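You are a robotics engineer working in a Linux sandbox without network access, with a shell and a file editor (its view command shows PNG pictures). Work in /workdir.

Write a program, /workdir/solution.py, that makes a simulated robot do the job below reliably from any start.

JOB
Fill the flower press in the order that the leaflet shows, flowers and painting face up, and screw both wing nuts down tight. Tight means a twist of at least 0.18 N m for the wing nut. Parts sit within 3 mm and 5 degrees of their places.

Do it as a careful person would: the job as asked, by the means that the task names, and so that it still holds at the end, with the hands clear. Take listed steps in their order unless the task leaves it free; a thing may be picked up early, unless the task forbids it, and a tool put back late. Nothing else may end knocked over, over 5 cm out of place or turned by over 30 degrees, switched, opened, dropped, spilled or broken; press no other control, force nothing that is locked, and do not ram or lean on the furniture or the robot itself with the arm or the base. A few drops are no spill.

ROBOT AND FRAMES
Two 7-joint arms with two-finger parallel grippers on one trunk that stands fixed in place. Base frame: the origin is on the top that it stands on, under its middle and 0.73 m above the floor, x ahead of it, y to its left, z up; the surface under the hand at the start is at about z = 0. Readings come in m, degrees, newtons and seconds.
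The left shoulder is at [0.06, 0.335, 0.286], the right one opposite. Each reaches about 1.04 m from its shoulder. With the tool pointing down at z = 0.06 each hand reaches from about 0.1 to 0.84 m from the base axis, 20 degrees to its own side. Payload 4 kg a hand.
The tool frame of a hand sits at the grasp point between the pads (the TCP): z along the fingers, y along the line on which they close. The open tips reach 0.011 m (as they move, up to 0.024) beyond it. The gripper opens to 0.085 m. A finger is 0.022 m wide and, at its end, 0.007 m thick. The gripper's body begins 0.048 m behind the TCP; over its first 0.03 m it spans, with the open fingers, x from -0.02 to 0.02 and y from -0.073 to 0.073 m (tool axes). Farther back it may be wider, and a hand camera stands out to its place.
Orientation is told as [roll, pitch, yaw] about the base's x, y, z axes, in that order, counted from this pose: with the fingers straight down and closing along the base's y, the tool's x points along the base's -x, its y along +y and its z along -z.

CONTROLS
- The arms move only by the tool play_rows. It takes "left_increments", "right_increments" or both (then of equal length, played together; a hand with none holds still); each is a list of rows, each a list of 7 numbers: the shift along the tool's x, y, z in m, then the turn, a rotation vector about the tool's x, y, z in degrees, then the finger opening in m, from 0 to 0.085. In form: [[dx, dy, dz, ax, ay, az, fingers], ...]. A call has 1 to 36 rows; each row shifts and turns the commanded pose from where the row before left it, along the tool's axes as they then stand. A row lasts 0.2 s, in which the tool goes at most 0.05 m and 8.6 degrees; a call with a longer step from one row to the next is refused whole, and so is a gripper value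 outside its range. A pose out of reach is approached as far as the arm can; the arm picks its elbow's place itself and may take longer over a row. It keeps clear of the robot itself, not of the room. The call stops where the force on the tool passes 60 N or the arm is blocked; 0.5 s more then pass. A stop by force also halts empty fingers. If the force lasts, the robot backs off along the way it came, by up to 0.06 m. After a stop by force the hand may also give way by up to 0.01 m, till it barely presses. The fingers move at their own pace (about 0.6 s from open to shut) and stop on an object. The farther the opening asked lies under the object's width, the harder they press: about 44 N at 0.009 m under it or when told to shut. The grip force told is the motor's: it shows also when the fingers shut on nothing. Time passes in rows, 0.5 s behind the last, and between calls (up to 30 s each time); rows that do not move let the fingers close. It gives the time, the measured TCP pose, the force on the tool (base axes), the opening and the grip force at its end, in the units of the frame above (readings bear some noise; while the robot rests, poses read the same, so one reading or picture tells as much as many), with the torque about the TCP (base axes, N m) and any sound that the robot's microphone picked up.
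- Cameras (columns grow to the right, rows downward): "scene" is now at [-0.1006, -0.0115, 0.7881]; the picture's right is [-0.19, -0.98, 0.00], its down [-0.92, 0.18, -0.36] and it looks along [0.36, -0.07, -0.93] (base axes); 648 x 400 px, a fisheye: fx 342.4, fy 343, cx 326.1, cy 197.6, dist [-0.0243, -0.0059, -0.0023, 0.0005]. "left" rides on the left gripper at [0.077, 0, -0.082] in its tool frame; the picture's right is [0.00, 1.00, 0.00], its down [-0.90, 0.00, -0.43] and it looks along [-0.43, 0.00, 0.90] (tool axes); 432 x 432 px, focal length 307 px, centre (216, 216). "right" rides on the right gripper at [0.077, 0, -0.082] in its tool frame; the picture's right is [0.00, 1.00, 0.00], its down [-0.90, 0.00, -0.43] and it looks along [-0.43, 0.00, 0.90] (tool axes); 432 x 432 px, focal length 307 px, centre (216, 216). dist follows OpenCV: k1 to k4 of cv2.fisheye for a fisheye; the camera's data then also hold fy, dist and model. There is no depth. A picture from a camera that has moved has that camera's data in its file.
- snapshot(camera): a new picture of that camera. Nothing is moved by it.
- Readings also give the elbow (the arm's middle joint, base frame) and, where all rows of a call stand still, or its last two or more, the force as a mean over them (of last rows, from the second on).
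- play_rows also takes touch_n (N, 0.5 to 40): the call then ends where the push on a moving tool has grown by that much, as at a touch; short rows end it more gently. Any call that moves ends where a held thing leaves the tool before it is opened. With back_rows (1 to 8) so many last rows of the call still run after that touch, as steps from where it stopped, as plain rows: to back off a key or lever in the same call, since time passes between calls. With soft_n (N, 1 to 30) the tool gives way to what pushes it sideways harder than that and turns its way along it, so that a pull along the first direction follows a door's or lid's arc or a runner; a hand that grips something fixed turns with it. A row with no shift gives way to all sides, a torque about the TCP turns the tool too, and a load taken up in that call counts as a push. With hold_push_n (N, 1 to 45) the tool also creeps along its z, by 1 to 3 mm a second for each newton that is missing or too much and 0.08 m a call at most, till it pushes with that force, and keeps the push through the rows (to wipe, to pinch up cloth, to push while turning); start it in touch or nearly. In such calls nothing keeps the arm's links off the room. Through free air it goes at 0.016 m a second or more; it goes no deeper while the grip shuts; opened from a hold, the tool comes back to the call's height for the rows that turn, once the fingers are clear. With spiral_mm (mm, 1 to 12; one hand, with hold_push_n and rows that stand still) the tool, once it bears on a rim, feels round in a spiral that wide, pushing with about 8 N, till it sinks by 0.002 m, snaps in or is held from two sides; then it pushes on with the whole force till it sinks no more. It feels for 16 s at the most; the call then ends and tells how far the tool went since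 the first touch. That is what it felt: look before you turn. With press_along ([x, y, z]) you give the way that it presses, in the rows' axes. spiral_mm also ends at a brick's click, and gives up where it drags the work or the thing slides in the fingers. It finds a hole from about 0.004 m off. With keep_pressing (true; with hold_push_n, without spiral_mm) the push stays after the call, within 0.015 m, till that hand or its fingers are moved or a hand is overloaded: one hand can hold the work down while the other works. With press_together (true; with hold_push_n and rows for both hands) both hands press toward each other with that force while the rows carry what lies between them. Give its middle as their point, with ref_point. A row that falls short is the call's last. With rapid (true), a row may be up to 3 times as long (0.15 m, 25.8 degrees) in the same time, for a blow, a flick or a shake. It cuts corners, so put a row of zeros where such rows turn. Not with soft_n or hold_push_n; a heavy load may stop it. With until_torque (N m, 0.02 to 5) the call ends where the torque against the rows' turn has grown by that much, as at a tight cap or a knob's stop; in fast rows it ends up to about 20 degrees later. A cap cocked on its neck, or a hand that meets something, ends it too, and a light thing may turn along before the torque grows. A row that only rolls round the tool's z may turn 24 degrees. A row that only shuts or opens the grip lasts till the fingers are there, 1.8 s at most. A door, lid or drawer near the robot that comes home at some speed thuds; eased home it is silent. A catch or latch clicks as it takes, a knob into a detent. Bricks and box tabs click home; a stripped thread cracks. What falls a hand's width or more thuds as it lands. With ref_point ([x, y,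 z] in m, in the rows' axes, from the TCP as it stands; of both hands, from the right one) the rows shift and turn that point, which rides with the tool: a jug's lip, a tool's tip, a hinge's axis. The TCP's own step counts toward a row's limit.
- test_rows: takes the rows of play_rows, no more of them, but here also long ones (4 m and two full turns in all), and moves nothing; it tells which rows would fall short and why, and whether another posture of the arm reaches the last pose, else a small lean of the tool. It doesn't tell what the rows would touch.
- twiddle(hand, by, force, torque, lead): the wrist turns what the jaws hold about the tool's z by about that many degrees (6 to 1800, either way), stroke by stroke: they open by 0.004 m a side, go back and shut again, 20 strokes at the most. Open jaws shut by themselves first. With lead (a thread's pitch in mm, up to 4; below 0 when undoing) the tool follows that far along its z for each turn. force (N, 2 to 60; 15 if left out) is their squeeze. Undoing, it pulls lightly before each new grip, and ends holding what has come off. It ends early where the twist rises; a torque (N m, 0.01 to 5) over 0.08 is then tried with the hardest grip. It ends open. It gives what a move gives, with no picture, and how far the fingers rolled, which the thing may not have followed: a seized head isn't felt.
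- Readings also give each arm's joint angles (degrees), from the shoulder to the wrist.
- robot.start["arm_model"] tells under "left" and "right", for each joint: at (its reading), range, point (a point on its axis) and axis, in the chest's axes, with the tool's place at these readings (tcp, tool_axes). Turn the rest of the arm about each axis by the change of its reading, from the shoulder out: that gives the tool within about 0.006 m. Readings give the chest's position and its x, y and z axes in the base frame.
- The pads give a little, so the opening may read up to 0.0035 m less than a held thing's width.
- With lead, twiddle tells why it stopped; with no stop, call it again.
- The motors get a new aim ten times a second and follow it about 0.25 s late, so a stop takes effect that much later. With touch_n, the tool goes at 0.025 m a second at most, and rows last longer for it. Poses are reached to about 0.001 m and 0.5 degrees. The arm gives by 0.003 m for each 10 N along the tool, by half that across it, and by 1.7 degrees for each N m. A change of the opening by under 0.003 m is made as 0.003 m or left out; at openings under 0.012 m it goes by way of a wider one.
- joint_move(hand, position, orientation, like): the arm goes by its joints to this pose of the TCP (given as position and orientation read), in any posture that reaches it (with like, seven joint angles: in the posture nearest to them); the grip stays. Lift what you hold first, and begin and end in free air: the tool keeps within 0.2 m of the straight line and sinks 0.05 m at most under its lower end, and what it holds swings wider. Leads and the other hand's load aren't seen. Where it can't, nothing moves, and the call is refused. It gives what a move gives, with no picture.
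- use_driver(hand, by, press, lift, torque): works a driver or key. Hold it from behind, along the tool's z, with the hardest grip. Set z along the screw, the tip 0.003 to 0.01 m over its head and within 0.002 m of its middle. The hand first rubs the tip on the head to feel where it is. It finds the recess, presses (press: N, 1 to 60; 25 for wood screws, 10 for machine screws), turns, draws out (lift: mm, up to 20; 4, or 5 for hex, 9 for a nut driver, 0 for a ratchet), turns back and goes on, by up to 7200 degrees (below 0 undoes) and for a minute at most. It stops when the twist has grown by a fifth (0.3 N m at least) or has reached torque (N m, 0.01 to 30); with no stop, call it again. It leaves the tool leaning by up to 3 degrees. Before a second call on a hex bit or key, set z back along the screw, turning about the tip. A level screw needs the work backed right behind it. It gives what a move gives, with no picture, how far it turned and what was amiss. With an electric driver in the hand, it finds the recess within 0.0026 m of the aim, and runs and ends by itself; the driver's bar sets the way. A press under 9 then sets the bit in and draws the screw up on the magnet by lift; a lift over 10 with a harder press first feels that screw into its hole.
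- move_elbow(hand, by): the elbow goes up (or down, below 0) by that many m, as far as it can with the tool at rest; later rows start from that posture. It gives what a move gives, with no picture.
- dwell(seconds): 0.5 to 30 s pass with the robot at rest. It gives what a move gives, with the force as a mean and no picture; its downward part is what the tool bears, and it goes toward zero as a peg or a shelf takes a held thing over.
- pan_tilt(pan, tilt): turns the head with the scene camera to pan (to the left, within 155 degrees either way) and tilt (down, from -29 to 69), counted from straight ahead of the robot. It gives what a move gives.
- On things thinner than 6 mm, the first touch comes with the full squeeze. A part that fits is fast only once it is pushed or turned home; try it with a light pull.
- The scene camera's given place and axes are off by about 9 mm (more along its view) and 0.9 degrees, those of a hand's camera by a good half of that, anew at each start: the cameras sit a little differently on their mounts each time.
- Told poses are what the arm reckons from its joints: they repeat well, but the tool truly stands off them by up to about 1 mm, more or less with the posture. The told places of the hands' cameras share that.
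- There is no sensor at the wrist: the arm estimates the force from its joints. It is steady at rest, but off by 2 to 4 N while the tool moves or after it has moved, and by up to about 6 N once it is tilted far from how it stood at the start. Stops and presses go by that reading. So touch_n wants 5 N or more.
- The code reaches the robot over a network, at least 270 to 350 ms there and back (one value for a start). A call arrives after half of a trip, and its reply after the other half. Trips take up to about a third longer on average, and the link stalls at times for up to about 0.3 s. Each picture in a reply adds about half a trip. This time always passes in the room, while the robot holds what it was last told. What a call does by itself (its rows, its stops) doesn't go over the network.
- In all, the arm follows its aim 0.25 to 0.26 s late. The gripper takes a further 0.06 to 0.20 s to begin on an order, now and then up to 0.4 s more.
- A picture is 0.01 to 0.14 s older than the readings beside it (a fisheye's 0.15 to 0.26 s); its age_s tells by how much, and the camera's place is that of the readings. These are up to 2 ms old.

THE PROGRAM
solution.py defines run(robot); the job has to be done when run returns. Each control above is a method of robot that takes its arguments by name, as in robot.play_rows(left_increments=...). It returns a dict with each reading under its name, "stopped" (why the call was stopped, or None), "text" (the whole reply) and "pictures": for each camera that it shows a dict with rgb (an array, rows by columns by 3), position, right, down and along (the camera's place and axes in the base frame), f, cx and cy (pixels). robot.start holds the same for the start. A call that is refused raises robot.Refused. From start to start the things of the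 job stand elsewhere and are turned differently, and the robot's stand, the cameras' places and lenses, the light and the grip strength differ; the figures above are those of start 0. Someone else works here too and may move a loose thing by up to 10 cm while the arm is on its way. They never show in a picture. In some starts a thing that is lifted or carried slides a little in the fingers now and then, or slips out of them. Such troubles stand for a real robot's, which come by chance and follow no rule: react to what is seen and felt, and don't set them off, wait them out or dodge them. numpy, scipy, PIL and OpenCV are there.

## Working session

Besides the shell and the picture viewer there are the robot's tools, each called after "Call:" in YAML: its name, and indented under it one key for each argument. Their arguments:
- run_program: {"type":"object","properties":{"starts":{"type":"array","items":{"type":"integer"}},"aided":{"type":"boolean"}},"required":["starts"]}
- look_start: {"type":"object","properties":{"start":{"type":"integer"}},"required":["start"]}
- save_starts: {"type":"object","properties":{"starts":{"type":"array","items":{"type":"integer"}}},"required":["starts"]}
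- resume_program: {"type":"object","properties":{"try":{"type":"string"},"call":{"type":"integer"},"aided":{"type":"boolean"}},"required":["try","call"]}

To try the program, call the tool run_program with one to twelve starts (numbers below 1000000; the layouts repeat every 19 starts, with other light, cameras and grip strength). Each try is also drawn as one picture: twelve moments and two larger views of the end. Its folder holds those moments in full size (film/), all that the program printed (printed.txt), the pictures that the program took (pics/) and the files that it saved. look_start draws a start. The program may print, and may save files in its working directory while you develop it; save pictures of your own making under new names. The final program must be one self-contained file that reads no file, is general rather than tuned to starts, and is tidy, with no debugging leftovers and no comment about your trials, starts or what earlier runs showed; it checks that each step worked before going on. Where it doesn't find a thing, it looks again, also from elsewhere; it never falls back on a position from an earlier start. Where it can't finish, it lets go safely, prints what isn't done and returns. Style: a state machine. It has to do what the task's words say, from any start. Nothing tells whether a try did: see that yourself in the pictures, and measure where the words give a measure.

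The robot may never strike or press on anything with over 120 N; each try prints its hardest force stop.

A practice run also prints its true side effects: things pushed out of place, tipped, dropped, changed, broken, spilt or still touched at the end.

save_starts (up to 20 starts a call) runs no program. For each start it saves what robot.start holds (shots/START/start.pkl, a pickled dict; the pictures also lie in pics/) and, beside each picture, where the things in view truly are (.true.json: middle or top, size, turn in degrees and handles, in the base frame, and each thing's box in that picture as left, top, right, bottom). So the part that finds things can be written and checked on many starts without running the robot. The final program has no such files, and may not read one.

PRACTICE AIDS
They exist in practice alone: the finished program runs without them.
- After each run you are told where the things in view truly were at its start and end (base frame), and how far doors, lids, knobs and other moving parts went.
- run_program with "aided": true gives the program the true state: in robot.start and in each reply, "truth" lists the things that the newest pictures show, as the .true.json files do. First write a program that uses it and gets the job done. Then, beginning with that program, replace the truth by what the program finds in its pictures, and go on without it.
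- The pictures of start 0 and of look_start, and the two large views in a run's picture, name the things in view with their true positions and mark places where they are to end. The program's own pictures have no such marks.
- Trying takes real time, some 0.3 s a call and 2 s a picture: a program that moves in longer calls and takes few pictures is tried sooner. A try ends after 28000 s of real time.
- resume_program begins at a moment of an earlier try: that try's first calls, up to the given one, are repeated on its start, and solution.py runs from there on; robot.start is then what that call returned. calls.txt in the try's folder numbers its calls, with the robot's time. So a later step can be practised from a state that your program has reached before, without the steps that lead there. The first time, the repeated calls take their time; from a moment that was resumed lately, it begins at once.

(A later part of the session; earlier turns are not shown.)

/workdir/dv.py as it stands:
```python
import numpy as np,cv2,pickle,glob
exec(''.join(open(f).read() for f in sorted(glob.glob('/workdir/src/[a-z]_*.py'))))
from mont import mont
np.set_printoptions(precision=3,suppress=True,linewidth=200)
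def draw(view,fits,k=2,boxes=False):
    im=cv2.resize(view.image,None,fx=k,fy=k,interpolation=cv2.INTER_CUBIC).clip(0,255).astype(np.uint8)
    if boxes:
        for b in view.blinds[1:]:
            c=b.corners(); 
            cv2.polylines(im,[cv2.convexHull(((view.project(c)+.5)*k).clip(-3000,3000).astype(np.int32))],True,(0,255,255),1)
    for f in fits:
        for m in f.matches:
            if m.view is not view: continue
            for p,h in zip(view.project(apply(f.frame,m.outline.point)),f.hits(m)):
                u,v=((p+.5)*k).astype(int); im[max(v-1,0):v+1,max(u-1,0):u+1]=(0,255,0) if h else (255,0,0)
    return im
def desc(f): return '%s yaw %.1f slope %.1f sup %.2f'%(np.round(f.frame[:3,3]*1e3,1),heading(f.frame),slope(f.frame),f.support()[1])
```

```bash
cd /workdir; ls; wc -l src/*.py; cat build.sh; cat src/a_head.py src/b_vision.py
```

```text
__pycache__
ba0.py
build.sh
cal0.pkl
col0.py
dev.py
dv.py
explib.py
geo0.py
lf.py
lf2.py
lg.py
mont.py
mounts.pkl
pics
runs
sc.py
shots
solution.py
src
start0
t1.py
t10.py
t11.py
t12.py
t13.py
t2.py
t3.py
t4.py
t5.py
t6.py
t7.py
t8.py
t9.py
tt.py
v
vis0.py
x1.py
x2.py
x3.py
  190 src/a_head.py
  282 src/b_vision.py
   64 src/c_calib.py
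  121 src/c_find.py
   49 src/c_leaflet.py
  171 src/d_arm.py
   69 src/e_plan.py
  313 src/f_job.py
 1259 total
#!/bin/bash
# usage: build.sh [tail files]
cd /workdir; cat src/[a-z]_*.py "$@" > solution.py; python3 -m py_compile solution.py
"""Fill the flower press in the leaflet's order and screw both wing nuts tight.

Parts are found by colour and size, then measured by fitting their outlines to the
hand cameras' pictures. Poses are 4x4 matrices in the base frame; lengths are in m.
A flat part's frame lies in the middle of its top face, x along it, z up.
"""
import copy
import itertools
from dataclasses import dataclass

import cv2
import numpy as np
from scipy.optimize import least_squares, linear_sum_assignment
from scipy.spatial.transform import Rotation


# ---------------------------------------------------------------- the kit

@dataclass(frozen=True)
class Kind:
    name: str
    size: tuple             # length, width, height of the face
    tint: tuple             # log(red/green), log(blue/green), each less the table's
    mark: tuple = ()        # x and y span of a patch that has more paint than its opposite
    rounding: float = 0.0   # of its edges; a rounded board is measured by its silhouette
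    feet: float = 0.0       # how far the silhouette ends above the table


WOOD, STEEL = (0.50, -0.30), (0.27, 0.04)
BLOTTER = (0.150, 0.050, 0.003)
BLOOM = ((0.022, 0.040), (-0.012, 0.012))
DAISY = Kind("daisy blotter", BLOTTER, (0.04, 0.25), BLOOM)
FERN = Kind("fern blotter", BLOTTER, (0.50, 0.13), ((-0.032, -0.018), (0.008, 0.015)))
PANSY = Kind("pansy blotter", BLOTTER, (0.31, -0.38), BLOOM)
POPPY = Kind("poppy blotter", BLOTTER, (0.06, -0.18), BLOOM)
PAD = Kind("corrugated pad", (0.150, 0.050, 0.004), WOOD)
TOP = Kind("top board", (0.164, 0.056, 0.011), WOOD, ((-0.035, 0.035), (-0.0215, -0.0185)))
BASE = Kind("press base", (0.1644, 0.0565, 0.016), WOOD, rounding=0.001, feet=0.0035)
BLOCK = Kind("peg block", (0.1044, 0.0403, 0.011), WOOD, rounding=0.001)
WASHER = Kind("washer", (0.023, 0.023, 0.002), STEEL)
NUT = Kind("wing nut", (0.033, 0.014, 0.009), STEEL)
BLOTTERS = (DAISY, FERN, PANSY, POPPY)
SHEETS = (*BLOTTERS, PAD)

REST_HEIGHT = 0.016         # the sheets lie this high on their drying rests
HOLE_X, HOLE_RADIUS = 0.062, 0.0042
BOLT_RADIUS, BOLT_CHAMFER, BOLT_LENGTH = 0.003, 0.001, 0.051
PEG_X, PEG_HEIGHT = 0.030, 0.010


# ---------------------------------------------------------------- poses

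UP = np.array([0.0, 0.0, 1.0])


def pose(rotation=np.eye(3), position=(0, 0, 0)):
    matrix = np.eye(4)
    matrix[:3, :3], matrix[:3, 3] = rotation, position
    return matrix


def shift(x=0.0, y=0.0, z=0.0):
    return pose(position=(x, y, z))


def turn(yaw=0.0, pitch=0.0, roll=0.0):
    return pose(Rotation.from_euler("xyz", [roll, pitch, yaw], degrees=True).as_matrix())


def nudged(frame, step):
    """The frame after a small shift and rotation vector (radians) in its own axes."""
    return frame @ pose(cv2.Rodrigues(np.array(step[3:6], float))[0], step[:3])


def step_between(start, end):
    relative = inverse(start) @ end
    return np.r_[relative[:3, 3], Rotation.from_matrix(relative[:3, :3]).as_rotvec()]


def inverse(frame):
    return pose(frame[:3, :3].T, -frame[:3, :3].T @ frame[:3, 3])


def apply(frame, points):
    return np.asarray(points, float) @ frame[:3, :3].T + frame[:3, 3]


def unit(vectors):
    return vectors / (np.linalg.norm(vectors, axis=-1, keepdims=True) + 1e-12)


def heading(frame):
    return np.degrees(np.arctan2(frame[1, 0], frame[0, 0]))


def slope(frame):
    return np.degrees(np.arccos(min(1.0, abs(frame[2, 2]))))


def levelled(frame):
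    return shift(*frame[:3, 3]) @ turn(heading(frame))


def raised(frame, by):
    return shift(z=by) @ frame


def at_height(frame, height):
    return raised(frame, height - frame[2, 3])


def same_way(frame, other):
    """The frame, turned half round if its x then points more like the other's."""
    return frame if frame[:3, 0] @ other[:3, 0] > 0 else frame @ turn(180)


def apart(first, second):
    """Level distance between two frames."""
    return np.linalg.norm(first[:2, 3] - second[:2, 3])


def grid(xs, ys, z=0.0):
    x, y = np.meshgrid(xs, ys)
    return np.dstack([x, y, np.full_like(x, z, dtype=float)])


@dataclass
class Box:
    frame: np.ndarray
    low: tuple
    high: tuple

    def corners(self):
        return apply(self.frame, list(itertools.product(*zip(self.low, self.high))))

    def covers(self, place):
        """Whether this x, y lies within the box, seen from above."""
        local = apply(inverse(self.frame), [*place[:2], self.frame[2, 3]])[:2]
        return bool(np.all((local > self.low[:2]) & (local < self.high[:2])))

    def distance(self, points):
        local = apply(inverse(self.frame), points)
        return np.linalg.norm(local - np.clip(local, self.low, self.high), axis=-1).min()

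    def hides(self, points, eye):
        to_box = inverse(self.frame)
        start = apply(to_box, points)
        way = apply(to_box, eye) - start + 1e-12
        first, second = (self.low - start) / way, (self.high - start) / way
        enter, leave = np.minimum(first, second).max(-1), np.maximum(first, second).min(-1)
        return (enter < leave) & (leave > 0) & (enter < 1)


def slab(frame, size, margin=0.0):
    """The box that a flat part fills, with a margin round its sides."""
    x, y = size[0] / 2 + margin, size[1] / 2 + margin
    return Box(frame, (-x, -y, -size[2]), (x, y, 0.0))


# ---------------------------------------------------------------- the gripper

TOOL_DOWN = pose(np.diag([-1.0, 1.0, -1.0]))
CAMERA_IN_TOOL = pose(Rotation.from_euler("ZXY", [90, -25.48, 0], degrees=True).as_matrix(),
                      (0.077, 0.0, -0.0815))
FINGER_HALF_WIDTH = 0.011
WIDE_OPEN = 0.085


def tip_reach(opening):
    """How far the fingertips stand beyond the TCP."""
    return np.interp(opening, [0.0, 0.015, 0.03, 0.04, 0.05, 0.06, 0.072, 0.085],
                     [0.0239, 0.0242, 0.0235, 0.0225, 0.0211, 0.0188, 0.0155, 0.0109])


def finger_boxes(tool, opening):
    """Generous boxes round the pads, the finger links and the gripper's body."""
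    tip, inner = tip_reach(opening), opening / 2
    boxes = [Box(tool, (-0.022, -0.075, -0.09), (0.022, 0.075, -0.046))]
    for side in (tool, tool @ turn(180)):
        boxes += [Box(side, (-0.0125, inner - 0.0008, -0.05), (0.0125, inner + 0.010, tip + 0.001)),
                  Box(side, (-0.015, inner, -0.05), (0.015, inner + 0.019, tip - 0.014)),
                  Box(side, (-0.021, inner - 0.003, -0.06), (0.021, inner + 0.04, tip - 0.038))]
    return boxes



def hand_boxes(tool, opening):
    """The fingers, the gripper's body, the camera and the wrist."""
    return finger_boxes(tool, opening) + [Box(tool, (0.0, -0.025, -0.115), (0.1, 0.025, -0.068)),
                                          Box(tool, (-0.045, -0.045, -0.3), (0.045, 0.045, -0.085))]

# ---------------------------------------------------------------- pictures

def log_colour(rgb):
    logs = np.log(np.maximum(rgb, 0) + 4.0)
    green = logs[..., 1]
    return np.stack([logs[..., 0] - green, logs[..., 2] - green, green], -1)


class View:
    """A picture, the camera that took it and what is known to stand in its way."""

    def __init__(self, picture, mount=np.zeros(7), opening=None, table=None):
        self.image = np.asarray(picture["rgb"], np.float32)
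        axes = np.stack([picture["right"], picture["down"], picture["along"]], 1)
        self.told = pose(Rotation.from_matrix(axes).as_matrix(), picture["position"])
        self.told_focal = np.array([picture["f"], picture.get("fy", picture["f"])])
        self.centre = np.array([picture["cx"], picture["cy"]])
        self.fisheye = picture.get("dist")
        self.remount(mount)
        self.tool = self.told @ inverse(CAMERA_IN_TOOL)
        self.blinds = [] if opening is None else finger_boxes(self.tool, opening)
        self.table = self.table_colour() if table is None else table

    def remount(self, mount):
        """Corrects the told camera: shift, rotation vector and change of focal length."""
        self.camera = nudged(self.told, mount)
        self.eye = self.camera[:3, 3]
        self.focal = self.told_focal * (1 + mount[6])

    def moved_to(self, tool, opening):
        """What a hand's camera would have in view from there."""
        view = copy.copy(self)
        view.camera = tool @ inverse(self.tool) @ self.camera
        view.eye, view.tool, view.blinds = view.camera[:3, 3], tool, finger_boxes(tool, opening)
        return view

    def table_colour(self):
        colours = log_colour(self.image[::3, ::3]).reshape(-1, 3)
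        green = (colours[:, 0] < -0.06) & (colours[:, 1] < 0.05) & (colours[:, 2] > 4.0)
        return np.median(colours[green] if green.any() else colours, 0)

    def project(self, points):
        local = (points - self.eye) @ self.camera[:3, :3]
        across, depth = local[..., :2], np.maximum(local[..., 2:], 1e-4)
        if self.fisheye is None:
            return self.centre + self.focal * across / depth
        angle = np.arctan2(np.linalg.norm(across, axis=-1, keepdims=True), depth)
        angle = angle * (1 + sum(k * angle ** (2 * i + 2) for i, k in enumerate(self.fisheye)))
        return self.centre + self.focal * angle * unit(across)

    def sample(self, pixels):
        flat = np.clip(pixels, -9, 9999).astype(np.float32).reshape(pixels.shape[0], -1, 2)
        colours = cv2.remap(self.image, flat, None, cv2.INTER_CUBIC, borderMode=cv2.BORDER_REPLICATE)
        return colours.reshape(*pixels.shape[:-1], 3)

    def colours(self, points):
        """Tint and log brightness at these points, against the table's."""
        return log_colour(self.sample(self.project(points))) - self.table

    def sees(self, points, blinds=(), border=3):
        pixels = self.project(points)
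        limit = np.array(self.image.shape[1::-1]) - 1 - border
        seen = ((pixels > border) & (pixels < limit)).all(-1)
        for box in (*self.blinds, *blinds):
            seen[seen] = ~box.hides(points[seen], self.eye)
        return seen


def likeness(colours, tint, spread=0.11):
    """1 where the colours have this tint, falling to 0 away from it."""
    off = (colours[..., :2] - tint) / [spread, 1.3 * spread]
    return 1 / (1 + (off ** 2).sum(-1) ** 3)


# ---------------------------------------------------------------- outlines

FACE_EDGE, WOOD_EDGE, METAL_EDGE, RIM_EDGE = range(4)


@dataclass
class Outline:
    """Points on a part's edges, in its frame. The points of one edge share a label."""
    point: np.ndarray
    tangent: np.ndarray
    outward: np.ndarray
    style: np.ndarray
    label: np.ndarray

    @staticmethod
    def of(point, tangent, outward, style, label):
        spread = lambda value: np.broadcast_to(np.asarray(value, float), point.shape)
        return Outline(point, spread(tangent), spread(outward),
                       np.full(len(point), style), np.full(len(point), label, "U8"))

    @staticmethod
    def join(outlines):
        return Outline(*map(np.concatenate, zip(*(vars(each).values() for each in outlines))))

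    def only(self, chosen):
        return Outline(*(values[chosen] for values in vars(self).values()))


def sign_of(number):
    return "-" if number < 0 else "+"


def line_edge(start, end, spacing, outward, style, label, eye=None, radius=0.0):
    """A straight edge; with a radius, the silhouette of a rod round it."""
    start, end = np.asarray(start, float), np.asarray(end, float)
    points = np.linspace(start, end, max(2, int(np.linalg.norm(end - start) / spacing) + 1))
    if radius:
        normal = unit(np.cross(end - start, eye - start))
        outward = normal * np.sign(normal @ outward)
        points = points + radius * outward
    return Outline.of(points, unit(end - start), outward, style, label)


def circle_edge(centre, radius, style, label, hole=False, angles=np.arange(0, 360, 15)):
    angles = np.radians(angles)
    radial = np.stack([np.cos(angles), np.sin(angles), 0 * angles], 1)
    return Outline.of(centre + radius * radial, np.cross(UP, radial), -radial if hole else radial,
                      style, label)


def slab_outline(kind, eye):
    """The rim of a sheet's face, or the silhouette of a board."""
    half, rounding = np.array([*kind.size[:2], 0]) / 2, kind.rounding
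    edges = []
    for axis, sign in itertools.product((0, 1), (-1, 1)):
        outward, along = sign * np.eye(3)[axis], np.eye(3)[1 - axis]
        middle = outward * (half[axis] - rounding) - UP * rounding
        if kind.rounding and eye @ outward > half[axis]:
            middle[2] = rounding + kind.feet - kind.size[2]
        reach = along * (half[1 - axis] - 0.004)
        edges.append(line_edge(middle - reach, middle + reach, 0.003, outward,
                               WOOD_EDGE if kind.rounding else FACE_EDGE,
                               ("end", "side")[axis] + sign_of(sign), eye, rounding))
    return edges


def bolt_outline(x, bottom, eye):
    """The silhouette of the bolt at x on the base, from the height bottom up."""
    label, shoulder = "bolt" + sign_of(x), BOLT_LENGTH - BOLT_CHAMFER
    away = np.array([x - eye[0], -eye[1], 0.0])
    edges = [line_edge((x, 0, bottom), (x, 0, shoulder - 0.0005), 0.0015, side * np.cross(UP, away),
                       METAL_EDGE, label, eye, BOLT_RADIUS) for side in (-1, 1)]
    angles = np.arange(-75, 76, 15)
    steep = np.linalg.norm(away) * np.cos(np.radians(angles)) < eye[2] - BOLT_LENGTH
    angles = angles + np.degrees(np.arctan2(away[1], away[0]))
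    return edges + [
        circle_edge((x, 0, shoulder), BOLT_RADIUS, METAL_EDGE, label, angles=angles[steep]),
        circle_edge((x, 0, BOLT_LENGTH), BOLT_RADIUS - BOLT_CHAMFER, METAL_EDGE, label,
                    angles=angles[~steep])]


def bolt_boxes(base):
    reach = BOLT_RADIUS + 0.0008
    return [Box(base, (x - reach, -reach, 0), (x + reach, reach, BOLT_LENGTH + 0.0008))
            for x in (-HOLE_X, HOLE_X)]


def part_model(kind, stack=0.0):
    """Gives the edges of a part that an eye (in the part's frame) can see.

    For the base, stack is the height of what already lies on it.
    """
    def model(eye):
        outline = Outline.join(slab_outline(kind, eye))
        if kind is BASE:
            blinds = bolt_boxes(np.eye(4))
            if stack:
                blinds.append(slab(shift(z=stack), (*PAD.size[:2], stack), 0.0015))
            outline = outline.only(~np.any([box.hides(outline.point, eye) for box in blinds], 0))
            return Outline.join([outline, *bolt_outline(-HOLE_X, stack + 0.004, eye),
                                 *bolt_outline(HOLE_X, stack + 0.004, eye)])
        if kind is BLOCK:
            pegs = [Box(shift(x), low, high) for x in (-PEG_X, PEG_X)
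                    for low, high in (((-0.011, -0.011, 0.008), (0.011, 0.011, 0.014)),
                                      ((-0.017, -0.004, 0.014), (0.017, 0.004, 0.028)))]
            return outline.only(~np.any([box.hides(outline.point, eye) for box in pegs], 0))
        return Outline.join([outline] + [
            circle_edge((x, 0, 0), HOLE_RADIUS, FACE_EDGE, "hole" + sign_of(x), hole=True)
            for x in (-HOLE_X, HOLE_X)])
    return model


# ---------------------------------------------------------------- fitting outlines

@dataclass
class Match:
    """Where the points of an outline were found in a view."""
    view: View
    outline: Outline
    pixel: np.ndarray
    normal: np.ndarray
    found: np.ndarray

    def misses(self, frame):
        """Pixels between each projected point and the edge found for it."""
        projected = self.view.project(apply(frame, self.outline.point))
        return ((projected - self.pixel) * self.normal).sum(1)


def match_edges(view, model, frame, reach, blinds=()):
    """Searches across each visible edge point, reach pixels to either side."""
    outline = model(apply(inverse(frame), view.eye))
    outline = outline.only(view.sees(apply(frame, outline.point), blinds, border=4))
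    if not len(outline.point):
        return None
    pixel = view.project(apply(frame, outline.point))
    along = unit(view.project(apply(frame, outline.point + 1e-4 * outline.tangent)) - pixel)
    normal = along[:, ::-1] * [1, -1]
    outward = view.project(apply(frame, outline.point + 1e-4 * outline.outward)) - pixel
    normal *= np.sign((outward * normal).sum(1, keepdims=True))

    offsets = np.arange(-reach - 1, reach + 1.01, 0.5)
    profile = view.sample(pixel[:, None, None] + offsets[:, None, None] * normal[:, None, None]
                          + np.array([[-0.8], [0.0], [0.8]]) * along[:, None, None]).mean(2)
    change = np.linalg.norm(profile[:, 2:] - profile[:, :-2], axis=2)
    redness = 250 * (profile[..., 0] - profile[..., 1]) / (profile[..., 0] + profile[..., 1] + 30)
    wooden = outline.style == WOOD_EDGE
    change[wooden] = (redness[:, :-2] - redness[:, 2:])[wooden]

    middle = change[:, 1:-1]
    peaks = ((middle >= change[:, :-2]) & (middle > change[:, 2:])
             & (middle > np.maximum(4.0, 0.4 * middle.max(1, keepdims=True))))
    best = (peaks * middle * np.exp(-0.5 * (offsets[2:-2] / reach) ** 2)).argmax(1)
    if reach < 4:
        # Of edges close together, a face ends at the innermost and metal at the outermost.
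        best = np.where(outline.style == FACE_EDGE, peaks.argmax(1), best)
        best = np.where(outline.style == METAL_EDGE,
                        peaks.shape[1] - 1 - peaks[:, ::-1].argmax(1), best)
    before, at, after = (change[np.arange(len(best)), best + i] for i in range(3))
    offset = offsets[best + 2] + np.clip(
        0.25 * (before - after) / np.minimum(before - 2 * at + after, -1e-6), -0.5, 0.5)
    return Match(view, outline, pixel + offset[:, None] * normal, normal, peaks.any(1))


@dataclass
class Fit:
    frame: np.ndarray
    matches: list

    def hits(self, match):
        return match.found & (abs(match.misses(self.frame)) < 0.9)

    def support(self, label=""):
        """How many points of these edges are in view, and the share of them that was found."""
        hits = [hit for match in self.matches
                for hit in self.hits(match)[np.char.startswith(match.outline.label, label)]]
        return len(hits), (np.mean(hits) if hits else 0.0)

    def shows(self, label, points=8, share=0.5):
        count, found = self.support(label)
        return count >= points and found >= share


def play(across, height, tilt, yaw):
    """How far a pose may be off its guess: m across and in height, degrees of tilt and yaw."""
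    return np.r_[across, across, height, np.radians([tilt, tilt, yaw])]


def fit_outline(views, model, guess, slack, reaches=(9, 6, 3.5, 2.5, 2), blinds=(), start=None):
    """The pose near guess at which the model's edges lie on those of the pictures."""
    frame, matches = guess if start is None else start, []
    for reach in reaches:
        matches = [match for view in views
                   if (match := match_edges(view, model, frame, reach, blinds))]
        if not matches:
            break
        found = np.concatenate([match.found for match in matches])
        misses = lambda at: np.concatenate([match.misses(at) for match in matches])[found]
        slopes = np.stack([misses(nudged(frame, 1e-5 * axis)) - misses(frame)
                           for axis in np.eye(6)], 1) / 1e-5
        scale = 0.25 * reach
        for _ in range(4):
            miss = misses(frame)
            weighted = slopes.T / (1 + (miss / scale) ** 2) / (2 * scale) ** 2
            pull = weighted @ miss + step_between(guess, frame) / slack ** 2
            frame = nudged(frame, -np.linalg.solve(weighted @ slopes + np.diag(slack ** -2.0), pull))
    return Fit(frame, matches)
```

```bash
cd /workdir; cat src/d_arm.py src/e_plan.py
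```

```text
# ---------------------------------------------------------------- the arms

SHOULDER = np.array([0.06, 0.335, 0.286])
WRIST_TO_TCP = 0.3095
NEAREST, FARTHEST = 0.257, 0.712    # of the wrist from the shoulder
MOST_ROWS = 36
TOUCH = 6.0                         # N


class Trouble(Exception):
    """A step didn't work out; the state machine decides how to go on."""


class Slipped(Trouble):
    """The part has left the fingers."""


def tool_at(x, y, z, yaw, pitch=0.0, roll=0.0):
    return shift(x, y, z) @ turn(yaw, pitch, roll) @ TOOL_DOWN


class Arm:
    """One arm with its gripper and camera. It keeps track of the commanded pose, aim."""

    def __init__(self, robot, name):
        self.robot, self.name, self.side = robot, name, 1 if name == "left" else -1
        self.shoulder = SHOULDER * [1, self.side, 1]
        self.reply = robot.start
        self.aim = self.measured()
        self.opening = WIDE_OPEN
        self.holding = False
        self.mount = np.zeros(7)
        self.table = None
        self.view = None
        self.parked = False

    def reading(self, name):
        return self.reply[f"{self.name}_{name}"]

    def measured(self):
        return tool_at(*self.reading("position"), *self.reading("orientation")[::-1])

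    def look(self):
        """Takes a picture at rest. Its camera data tell the tool's pose best, so aim follows them."""
        picture = self.robot.snapshot(camera=self.name)["pictures"][self.name]
        self.view = View(picture, self.mount, self.reading("grip_width"), self.table)
        self.aim = self.view.tool
        return self.view

    # -- reach

    def wrist(self, tool):
        return tool[:3, 3] - WRIST_TO_TCP * tool[:3, 2] - self.shoulder

    def bearing(self, tool):
        x, y, _ = self.wrist(tool)
        return np.degrees(np.arctan2(y, x))

    def twist(self, tool):
        """The tool's yaw against the arm's bearing, within the span of the last joint."""
        return (self.side * (heading(tool @ TOOL_DOWN) - self.bearing(tool)) + 48) % 360 - 48

    def twisted(self, x, y, z, twist, pitch=0.0):
        """The tool pose at this place that has about this twist."""
        bearing = self.bearing(tool_at(x, y, z, 0))
        return tool_at(x, y, z, bearing + self.side * twist, pitch)

    def strain(self, tool):
        """0 for an easy pose, more towards the joints' limits, infinite beyond them."""
        stretch, twist = np.linalg.norm(self.wrist(tool)), self.twist(tool)
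        if not (NEAREST < stretch < FARTHEST and -32 < twist < 296):
            return np.inf
        return (max(0, NEAREST + 0.025 - stretch, stretch - FARTHEST + 0.06) / 0.025
                + max(0, 10 - twist, twist - 275) / 25)

    def coordinates(self, tool):
        roll, pitch, _ = Rotation.from_matrix((tool @ TOOL_DOWN)[:3, :3]).as_euler("xyz", degrees=True)
        return np.r_[tool[:3, 3], self.bearing(tool) + self.side * self.twist(tool), pitch, roll]

    def clear_of_shoulder(self, tool):
        wrist = self.wrist(tool)
        lack = np.sqrt(max(0, (NEAREST - 0.002) ** 2 - wrist[2] ** 2)) - np.linalg.norm(wrist[:2])
        return shift(*unit(wrist[:2]) * max(0, lack)) @ tool

    def path(self, goals, pace, start=None):
        """Tool poses through the goals, one for each row, pace m apart at most."""
        poses = [self.aim if start is None else start]
        for goal in goals:
            first, last = self.coordinates(poses[-1]), self.coordinates(goal)
            if np.linalg.norm(step_between(poses[-1], goal)[3:]) < np.radians(12):
                last[3] = first[3] + (last[3] - first[3] + 180) % 360 - 180
            change = last - first
            count = int(max(np.linalg.norm(change[:3]) / pace, np.abs(change[3:]).sum() / 8.2)) + 1
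            poses += [self.clear_of_shoulder(tool_at(*(first + change * i / count)))
                      for i in range(1, count)] + [goal]
        return poses

    def rows(self, poses):
        steps = [step_between(start, end) for start, end in zip(poses, poses[1:])]
        return [[*step[:3].tolist(), *np.degrees(step[3:]).tolist(), self.opening] for step in steps]

    def reaches(self, goals):
        """Asks the robot whether the arm gets through these poses from where it is."""
        poses = self.path(goals, 0.03)
        poses = poses[:-1:len(poses) // (MOST_ROWS - 1) + 1] + poses[-1:]
        reply = self.robot.test_rows(**{f"{self.name}_increments": self.rows(poses)})
        return "fall short" not in reply["text"]

    # -- moving

    def play(self, poses, **options):
        """Plays the rows through these poses. Gives why the arm stopped early, or None."""
        self.parked = False
        for first in range(0, len(poses) - 1, MOST_ROWS):
            part = poses[first:first + MOST_ROWS + 1]
            self.reply = self.robot.play_rows(**{f"{self.name}_increments": self.rows(part)}, **options)
            self.aim, stopped = part[-1], self.reply["stopped"]
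            if stopped or not self.is_at(self.aim):
                self.aim = self.measured()
            if self.holding and not self.grips():
                self.holding = False
                raise Slipped("the part has slipped out of the fingers")
            if stopped:
                return stopped
        return None

    def is_at(self, tool):
        off = step_between(tool, self.measured())
        return np.linalg.norm(off[:3]) < 0.0025 and np.linalg.norm(off[3:]) < np.radians(1.3)

    def go(self, *goals, pace=0.035):
        """Moves through free air and comes to rest at the last goal."""
        for ahead in (goals, goals[-1:]):
            stopped = self.play(self.path(ahead, pace) + [goals[-1]] * 2)
            if stopped:
                raise Trouble(stopped)
            if self.is_at(goals[-1]):
                return
        raise Trouble(f"the {self.name} arm doesn't reach its goal")

    def travel(self, goal, height):
        """Rises to this height, crosses over and sinks to the goal."""
        height = max(height, goal[2, 3])
        way = [at_height(self.aim, height)] if self.aim[2, 3] < height - 0.005 else []
        if goal[2, 3] < height - 0.005:
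            way.append(at_height(goal, height))
        self.go(*way, goal)

    def hop(self, goal):
        """Makes a correction too small for the arm to follow, by way of a little lift."""
        self.play([self.aim, raised(goal, 0.005), raised(goal, 0.005), goal, goal, goal])

    def feel(self, goal, force=TOUCH):
        """Moves slowly towards the goal; tells whether something was touched on the way."""
        return self.play(self.path([goal], 0.005) + [goal], touch_n=force) is not None

    def set_fingers(self, opening):
        self.holding = self.holding and opening <= self.opening
        self.opening = float(np.clip(opening, 0, WIDE_OPEN))
        self.play([self.aim] * 3)

    def grips(self):
        return (self.reading("finger_force") > 4
                and self.reading("grip_width") > self.opening + 0.0007)

    def park(self):
        if not self.parked:
            self.travel(self.twisted(0.33, 0.62 * self.side, 0.26, 40), 0.14)
            self.parked = True



# ---------------------------------------------------------------- planning

CARRY_HEIGHT = 0.105        # of a carried part's underside
PITCHES = (-24, -16, -8, 0, 8, 16, 22, 28)


@dataclass
class Grip:
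    arm: Arm
    hold: np.ndarray        # the tool's pose in the part's frame
    target: np.ndarray      # the part's place, in the frame of the press
    cost: float


def hold_on(kind, part, yaw, pitch):
    """The tool's pose, in the part's frame, for taking the part across its width."""
    width, thickness = kind.size[1:]
    corner = FINGER_HALF_WIDTH * np.sin(np.radians(abs(pitch)))
    floor = 0.0095 if part[2, 3] - thickness > 0.012 else 0.003 if kind is TOP else 0.0
    depth = min(thickness + 0.0025, part[2, 3] - floor - corner)
    return tool_at(0, 0, -depth, yaw, pitch) @ shift(z=-tip_reach(width))


def tips_below(kind, hold):
    """How far the fingertips stand out below a part that is held like this."""
    corners = [[x, 0, tip_reach(kind.size[1])] for x in (-FINGER_HALF_WIDTH, FINGER_HALF_WIDTH)]
    return max(0.0, -kind.size[2] - apply(hold, corners)[:, 2].min())


def side_looks(grip, kind, placed, press, stack):
    """Tool poses, one to either side of the press, at which the camera sees past the held part."""
    arm, model, looks = grip.arm, part_model(BASE, stack), []
    along = levelled(placed @ grip.hold @ TOOL_DOWN)[:3, :3]

    def merit(part):
        view = arm.view.moved_to(part @ grip.hold, kind.size[1])
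        outline = model(apply(inverse(press), view.eye))
        seen = view.sees(apply(press, outline.point), [slab(part, kind.size, 0.003)], border=12)
        bolts = [seen[outline.label == label].mean() for label in ("bolt+", "bolt-")]
        return min(bolts) + seen.mean() - 0.15 * arm.strain(view.tool) - 6 * part[2, 3]

    for side in (1, -1):
        parts = [at_height(shift(*along @ [back, side * aside, 0]) @ placed, height + kind.size[2])
                 for back in np.arange(-0.03, 0.08, 0.015) for aside in (0.07, 0.085, 0.1)
                 for height in (CARRY_HEIGHT, CARRY_HEIGHT + 0.025)]
        parts = [part for part in parts if np.isfinite(arm.strain(part @ grip.hold))]
        if parts:
            looks.append(max(parts, key=merit) @ grip.hold)
    return sorted(looks, key=lambda look: apart(look, arm.aim))


def crowding(tool, opening, obstacles):
    """0 where the hand keeps well clear of these points, more the nearer it comes."""
    if not len(obstacles):
        return 0.0
    return 3 * max(0.0, 1 - min(box.distance(obstacles) for box in hand_boxes(tool, opening)) / 0.015)


def vantages(arm, place, distance):
    """Tool poses from which the camera looks down on this place, with what each costs."""
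    for twist, pitch in itertools.product(range(0, 281, 20), (0, 12, 24)):
        tool = arm.twisted(*place[:2], 0, twist, pitch)
        camera = tool @ CAMERA_IN_TOOL
        eye = place - distance * camera[:3, :3] @ unit(np.array([0, -0.15, 1]))
        tool = shift(*(eye - camera[:3, 3])) @ tool
        turning = abs(arm.twist(tool) - arm.twist(arm.aim))
        yield arm.strain(tool) + turning / 300 + (24 - pitch) / 100, tool
```

```bash
cd /workdir; cat src/f_job.py; cat dev.py; cat lg.py
```

```text
# ---------------------------------------------------------------- the job

TRIES_PER_STEP = 6


class Job:
    """A state machine. Each state is a method that gives the next state, or None at the end."""

    def __init__(self, robot):
        self.robot = robot
        self.arms = (Arm(robot, "left"), Arm(robot, "right"))
        self.leaflet = None
        self.places = {}        # kind: where parts of it were last seen
        self.press = None       # the base's frame; the pictures' heads point along its x
        self.stack = 0.0        # height of what lies on the base
        self.steps = []         # the parts still to be put on
        self.part = None        # the frame of the part in work, where it was found
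        self.grip = None
        self.troubles = 0

    def run(self):
        state = self.read_leaflet
        while state:
            try:
                state = state()
            except (Trouble, self.robot.Refused) as trouble:
                print(f"{state.__name__}: {trouble}")
                self.troubles += 1
                state = self.recover if self.troubles < TRIES_PER_STEP else None

    @property
    def kind(self):
        return self.steps[0]

    # -- looking for things

    def blinds(self):
        return [Box(self.leaflet, (-0.01, -0.22, -0.2), (0.31, 0.22, 0.004))]

    def obstacles(self):
        """Points on the leaflet's lower half and on the bolts."""
        points = [apply(self.leaflet, grid(np.arange(0, 0.3, 0.015), np.arange(-0.21, 0.211, 0.015)))]
        if self.press is not None:
            points.append(apply(self.press, [[x, 0, z] for x in (-HOLE_X, HOLE_X)
                                             for z in np.linspace(0, BOLT_LENGTH, 6)]))
        return np.vstack([each.reshape(-1, 3) for each in points])

    def use(self, arm):
        """Makes room for this arm."""
        for other in self.arms:
            if other is not arm:
                other.park()
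        return arm

    def overview(self, pan=0, tilt=54):
        for arm in self.arms:
            arm.park()
        self.robot.pan_tilt(pan=pan, tilt=tilt)
        return View(self.robot.snapshot(camera="scene")["pictures"]["scene"])

    def look_at(self, place, distance=0.26, arms=None):
        """A hand camera's view of this point, from whichever arm gets there more easily."""
        obstacles = self.obstacles()
        options = sorted(((cost + 0.5 * arm.parked + np.linalg.norm(place - arm.shoulder), arm, tool)
                          for arm in arms or self.arms for cost, tool in vantages(arm, place, distance)
                          if np.isfinite(cost)), key=lambda option: option[0])
        for _, arm, tool in options:
            if not crowding(tool, WIDE_OPEN, obstacles) and self.use(arm).reaches([tool]):
                arm.opening = WIDE_OPEN
                arm.travel(tool, 0.12)
                return arm.look()
        return None

    def loose_parts(self, view, kind):
        """Frames of the parts of this kind in the view that aren't on the press."""
        frames = [fit.frame for fit in spot_parts(view, kind, self.blinds())]
        if kind is not BASE and self.press is not None:
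            frames = [frame for frame in frames if apart(frame, self.press) > 0.03]
        if kind.mark:
            frames = [head_first(view, frame, kind) for frame in frames]
        return [frame for frame in frames if frame is not None]

    def search_places(self, kind):
        """Where to look: where it was last, where the head's camera sees it, then everywhere."""
        yield from (frame[:3, 3] for frame in self.places.get(kind, []))
        yield from (frame[:3, 3] for frame in likely_places(self.overview(), kind, self.blinds()))
        for index, y in enumerate(np.linspace(0.68, -0.58, 8)):
            yield from (np.array([x, y, 0.01]) for x in (0.2, 0.4)[::(-1) ** index])

    def find(self, kind):
        """The frame of a loose part of this kind, measured by a hand's camera."""
        for place in self.search_places(kind):
            view = self.look_at(place)
            frames = self.loose_parts(view, kind) if view else []
            if frames:
                self.places[kind] = sorted(frames, key=lambda frame: np.linalg.norm(frame[:3, 3] - place))
                return self.places[kind][0]
        raise Trouble(f"the {kind.name} isn't found")

    # -- getting ready

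    def read_leaflet(self):
        for pan, tilt in ((0, 54), (0, 44), (15, 50), (-15, 50)):
            view = self.overview(pan, tilt)
            self.leaflet = find_leaflet(view)
            layers = None if self.leaflet is None else read_order(view, self.leaflet)
            if layers:
                self.steps = [*layers, WASHER, WASHER, NUT, NUT]
                self.places = {kind: likely_places(view, kind, self.blinds())
                               for kind in (*SHEETS, TOP, BASE, BLOCK)}
                return self.calibrate_cameras
        raise Trouble("the leaflet can't be read")

    def calibrate_cameras(self):
        """Each hand looks at the sheets on its side from all round, which shows how its camera sits."""
        for arm in self.arms:
            if arm.table is not None:
                continue
            sheets = [frame[:3, 3] for kind in SHEETS for frame in self.places[kind][:4 if kind is PAD else 1]]
            own = sorted(sheets, key=lambda place: -arm.side * place[1])[:3 + self.troubles % 2]
            if not own:
                raise Trouble("no sheets are seen")
            away = np.mean(own, 0)[:2] - arm.shoulder[:2]
            middle = arm.shoulder[:2] + unit(away) * max(np.linalg.norm(away), 0.23)
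            views = []
            for height, twist, pitch in ((0.19, 15, 0), (0.19, 85, 0), (0.19, 155, 0), (0.19, 225, 0),
                                         (0.15, 120, 0), (0.12, 15, 20)):
                self.use(arm).go(arm.clear_of_shoulder(arm.twisted(*middle, height, twist, pitch)))
                views.append(arm.look())
            result = calibrate(views, self.blinds())
            if result is None:
                raise Trouble(f"the {arm.name} camera's views don't agree")
            arm.mount, found = result
            arm.table = np.median([view.table for view in views], 0)
            for kind in {kind for kind, _ in found}:
                frames = [frame for other, frame in found if other is kind]
                if kind.mark:
                    ways = [head_first(view, frames[0], kind) for view in views]
                    frames = [way for way in ways if way is not None][:1] or frames
                self.places[kind] = frames
        return self.find_press

    def find_press(self):
        """Finds the base, and settles which way the pictures' heads are to point on it."""
        self.find(TOP)
        self.press = self.find(BASE)
        def effort(yaw):
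            return sum(min([grip.cost for grip in self.grips(kind, self.places[kind][0], [turn(yaw)])] + [20])
                       for kind in (*BLOTTERS, TOP) if self.places[kind])
        self.press = self.press @ turn(min((0, 180), key=effort))
        return self.next_step

    # -- choosing a grip

    def grips(self, kind, part, targets):
        """The ways to take this part to one of these targets that the arms can reach, the best first."""
        obstacles, found = self.obstacles(), []
        for arm, target, yaw, pitch in itertools.product(self.arms, targets, (0, 180), PITCHES):
            hold = hold_on(kind, part, yaw, pitch)
            taking, placing = part @ hold, self.press @ target @ hold
            placing = raised(placing, self.stack + kind.size[2])
            cost = (arm.strain(taking) + arm.strain(placing) + arm.strain(raised(placing, 0.07))
                    + abs(pitch - 6) / (30 if pitch > 0 else 18))
            if np.isfinite(cost):
                cost += crowding(taking, kind.size[1] + 0.014, obstacles)
                found.append(Grip(arm, hold, target, cost + apart(part, pose(position=arm.shoulder))))
        return sorted(found, key=lambda grip: grip.cost)

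    def placed(self):
        """The frame that the part in work is to have on the press."""
        return raised(levelled(self.press) @ self.grip.target, self.stack + self.kind.size[2])

    def next_step(self):
        self.troubles = 0
        return self.find_part if self.steps else self.finish

    def find_part(self):
        if self.kind in (WASHER, NUT):
            return self.finish
        self.part = self.find(self.kind)
        return self.plan

    def plan(self):
        ways = [turn(0), turn(180)]
        grips = self.grips(self.kind, self.part, ways[:1] if self.kind.mark else ways)
        for self.grip in grips + self.grips(self.kind, self.part, ways[1:]):
            taking, placing = self.part @ self.grip.hold, self.placed() @ self.grip.hold
            if self.use(self.grip.arm).reaches([raised(taking, 0.09), taking, raised(taking, 0.09),
                                                raised(placing, 0.09), placing]):
                return self.approach
        raise Trouble(f"no arm can take the {self.kind.name} to the press")

    # -- picking up

    def approach(self):
        arm, kind = self.grip.arm, self.kind
        arm.opening = kind.size[1] + 0.014
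        arm.travel(raised(self.part @ self.grip.hold, 0.085), 0.12)
        fit = measure_part(arm.look(), kind, self.part, self.blinds())
        if fit is None or apart(fit.frame, self.part) > 0.008:
            raise Trouble(f"the {kind.name} isn't where it was")
        self.part = fit.frame
        return self.take

    def take(self):
        arm, kind = self.grip.arm, self.kind
        width, taking = kind.size[1], self.part @ self.grip.hold
        arm.go(raised(taking, 0.016))
        if arm.feel(taking):
            raise Trouble(f"a finger has met something beside the {kind.name}")
        arm.set_fingers(width - 0.004)
        if not (arm.grips() and -0.0045 < arm.reading("grip_width") - width < 0.003):
            raise Trouble(f"the fingers have missed the {kind.name}")
        arm.holding = True
        self.places[kind] = self.places[kind][1:]
        arm.go(raised(taking, 0.008), pace=0.008)
        return self.carry

    # -- putting on

    def measure_hold(self, view):
        """Measures how the part sits in the fingers; gives its frame."""
        guess = view.tool @ inverse(self.grip.hold)
        for slack, reaches in ((play(0.004, 0.003, 5, 2), (7, 4, 2.5, 2)),
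                               (play(0.015, 0.01, 15, 4), (30, 20, 12, 7, 4, 2.5, 2))):
            fit = fit_outline([view], part_model(self.kind), guess, slack, reaches)
            if has_edges(self.kind, fit):
                self.grip.hold = inverse(fit.frame) @ view.tool
                return fit.frame
        raise Trouble(f"the {self.kind.name} can't be made out in the fingers")

    def measure_press(self, views, blinds=()):
        """Measures the base anew; tells whether it was found near where it stood."""
        fit = fit_outline(views, part_model(BASE, self.stack), at_height(levelled(self.press), BASE.size[2]),
                          play(0.005, 0.001, 0.25, 3), blinds=blinds)
        self.last_press=fit
        if not (fit.shows("", 50, 0.6) and fit.shows("side", 25, 0.7) and fit.shows("bolt", 20, 0.4)):
            return False
        self.press = fit.frame
        return True

    def carry(self):
        """Brings the part beside the press, where one picture shows both, on either side."""
        arm, views = self.grip.arm, []
        for tool in side_looks(self.grip, self.kind, self.placed(), self.press, self.stack):
            arm.travel(tool, tool[2, 3])
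            views.append(arm.look())
            views[-1].blinds.append(slab(self.measure_hold(views[-1]), self.kind.size, 0.002))
        if not self.measure_press(views):
            raise Trouble("the press isn't where it was")
        return self.line_up

    def miss(self, held, wanted):
        """How far the held part's holes are off their places, seen from above."""
        holes = [[x, 0, -self.kind.size[2]] for x in (-HOLE_X, HOLE_X)]
        return np.linalg.norm((apply(held, holes) - apply(wanted, holes))[:, :2], axis=1).max()

    def line_up(self):
        arm = self.grip.arm
        over = raised(self.placed(), BOLT_LENGTH - self.stack + 0.004)
        arm.go(raised(over @ self.grip.hold, 0.015), over @ self.grip.hold)
        for _ in range(4):
            held = self.measure_hold(arm.look())
            self.last_miss=self.miss(held, over)
            if self.miss(held, over) < 0.0006 and slope(held) < 1.5:
                break
            arm.hop(over @ self.grip.hold)
        return self.thread

    def thread(self):
        """Lowers the part over the bolts' tips, and sees that they haven't pushed it askew."""
        arm, hold = self.grip.arm, self.grip.hold
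        touched = arm.feel(raised(arm.aim, -0.004 - self.kind.size[2] - 0.004))
        self.measure_hold(arm.look())
        moved = step_between(inverse(hold), inverse(self.grip.hold))
        self.last_moved=moved
        if touched or np.linalg.norm(moved[3:5]) > np.radians(2) or abs(moved[2]) > 0.002:
            raise Trouble(f"the {self.kind.name} has met a bolt's tip")
        return self.lay_down

    def lay_down(self):
        arm, kind = self.grip.arm, self.kind
        gap = tips_below(kind, self.grip.hold) + 0.0012
        goal = at_height(arm.aim, (self.placed() @ self.grip.hold)[2, 3] + gap)
        if arm.feel(goal) and arm.aim[2, 3] > goal[2, 3] + 0.004:
            raise Trouble(f"the {kind.name} sticks on the bolts")
        arm.set_fingers(kind.size[1] + 0.014)
        arm.go(raised(arm.aim, 0.09))
        return self.check_layer

    def check_layer(self):
        view, kind = self.grip.arm.look(), self.kind
        fit = fit_outline([view], lambda eye: Outline.join(slab_outline(kind, eye)), self.placed(),
                          play(0.001, 0.0004, 0.15, 0.7), (4, 2.5, 2), bolt_boxes(self.press))
        off = step_between(self.placed(), fit.frame)
        self.last_check=(0,fit,off)
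        if not (fit.shows("", 40, 0.55) and fit.shows("end", 6) and np.abs(off[:3]).max() < 0.003):
            raise Trouble(f"the {kind.name} doesn't lie flat in the press")
        self.stack += self.steps.pop(0).size[2]
        return self.next_step

    def recover(self):
        return None

    def finish(self):
        for arm in self.arms:
            arm.park()


def run(robot):
    Job(robot).run()


# ---- development tail
import pickle,time,traceback
np.set_printoptions(precision=2,suppress=True,linewidth=200)
LOG=[]; STATE=['']
def desc(f): return '%s y%.1f s%.1f'%(np.round(f[:3,3]*1e3,1),heading(f),slope(f))
def sup(f): return ' '.join('%s%d/%.2f'%(l,*f.support(l)) for l in sorted({str(x) for m in f.matches for x in m.outline.label}))
_look=Arm.look
def look(self):
    v=_look(self); LOG.append((STATE[0],self.name,dict(rgb=v.image.astype(np.uint8),right=v.told[:3,0],down=v.told[:3,1],along=v.told[:3,2],position=v.told[:3,3],f=v.told_focal[0],cx=v.centre[0],cy=v.centre[1]),self.reading('grip_width'),self.mount.copy(),self.table,snap(JOB[0]))); return v
Arm.look=look
JOB=[None]
def snap(j):
    g=j.grip
    return dict(leaflet=j.leaflet,press=j.press,stack=j.stack,steps=[k.name for k in j.steps],part=j.part,grip=g and (g.arm.name,g.hold.copy(),g.target),places={k.name:v for k,v in j.places.items()},
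      arms=[(a.mount,a.table,a.opening,a.holding,a.parked,a.aim) for a in j.arms],extra={k:v for k,v in vars(j).items() if k in EXTRA})
EXTRA=('bolts','done','washers','nuts','troubles')
def wrap(name):
    f=getattr(Job,name)
    def g(self,*a):
        STATE[0]=name; n0=len(LOG)
        STATES.append((name,NCALL[0],snap(self)))
        try: return f(self,*a)
        finally:
            t=max(x.reply['time'] for x in self.arms); s=''
            try:
              if name=='plan': s='%s %s %s pitch %.0f cost %.1f'%(self.kind.name,desc(self.part),self.grip.arm.name,slope(self.grip.hold),self.grip.cost)
              if name=='take': s='w %.4f f %.1f'%(self.grip.arm.reading('grip_width'),self.grip.arm.reading('finger_force'))
              if name=='carry': s='%s hold %s | %s'%(desc(self.press),desc(self.grip.hold),sup(self.last_press))
              if name=='line_up': s='miss %.2f'%(self.last_miss*1e3)
              if name=='thread': s='moved %s %s'%(self.last_moved[:3]*1e3,np.degrees(self.last_moved[3:]))
              if name=='check_layer': s='%s %s off %s %s | %s'%(self.last_check[0],desc(self.press),self.last_check[2][:3]*1e3,np.degrees(self.last_check[2][3:]),sup(self.last_check[1]))
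            except Exception as e: s='?'+repr(e)
            NOTES.append('%.0f c%d %s [%d:%d] %s'%(t,NCALL[0],name,n0,len(LOG),s))
    g.__name__=name; setattr(Job,name,g)
CALLS=[];NOTES=[];STATES=[];NCALL=[0]
for n in 'read_leaflet calibrate_cameras find_press find_part plan approach take carry line_up thread lay_down check_layer recover finish'.split():
    if hasattr(Job,n): wrap(n)
class Counted:
    def __init__(s,r): s.r=r
    def __getattr__(s,n):
        a=getattr(s.r,n)
        if callable(a) and n!='Refused':
            def f(*x,**k):
                NCALL[0]+=1; r=a(*x,**k)
                if n!='snapshot': CALLS.append('#%d %s %s %s\n%s'%(NCALL[0],STATE[0],n,{q:(len(v) if 'increments' in q else v) for q,v in k.items()},r['text']))
                return r
            return f
        return a
def run(robot):
    JOB[0]=j=Job(Counted(robot))
    try: j.run()
    finally:
        pickle.dump((LOG,STATES),open('log.pkl','wb')); open('replies.txt','w').write('\n'.join(CALLS)); open('notes.txt','w').write('\n'.join(NOTES)+'\n')
from dv import *
KINDS={k.name:k for k in (*SHEETS,TOP,BASE,BLOCK,WASHER,NUT)}
def load(n):
    d=glob.glob(f'runs/{n}*')[0] if '_' not in str(n) else f'runs/{n}'
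    return pickle.load(open(d+'/log.pkl','rb'))
def view(e): return View(e[2],e[4],e[3],e[5])
def sup(f): return ' '.join('%s%d/%.2f'%(l,*f.support(l)) for l in sorted({str(x) for m in f.matches for x in m.outline.label}))
if __name__=='__main__':
    import sys
    L,S=load(sys.argv[1]); idx=eval('np.r_['+sys.argv[2]+']')
    mont([L[i][2]['rgb'] for i in idx],['%d %s'%(i,L[i][0]) for i in idx],int(sys.argv[3]) if len(sys.argv)>3 else 4,float(sys.argv[4]) if len(sys.argv)>4 else 1)
```

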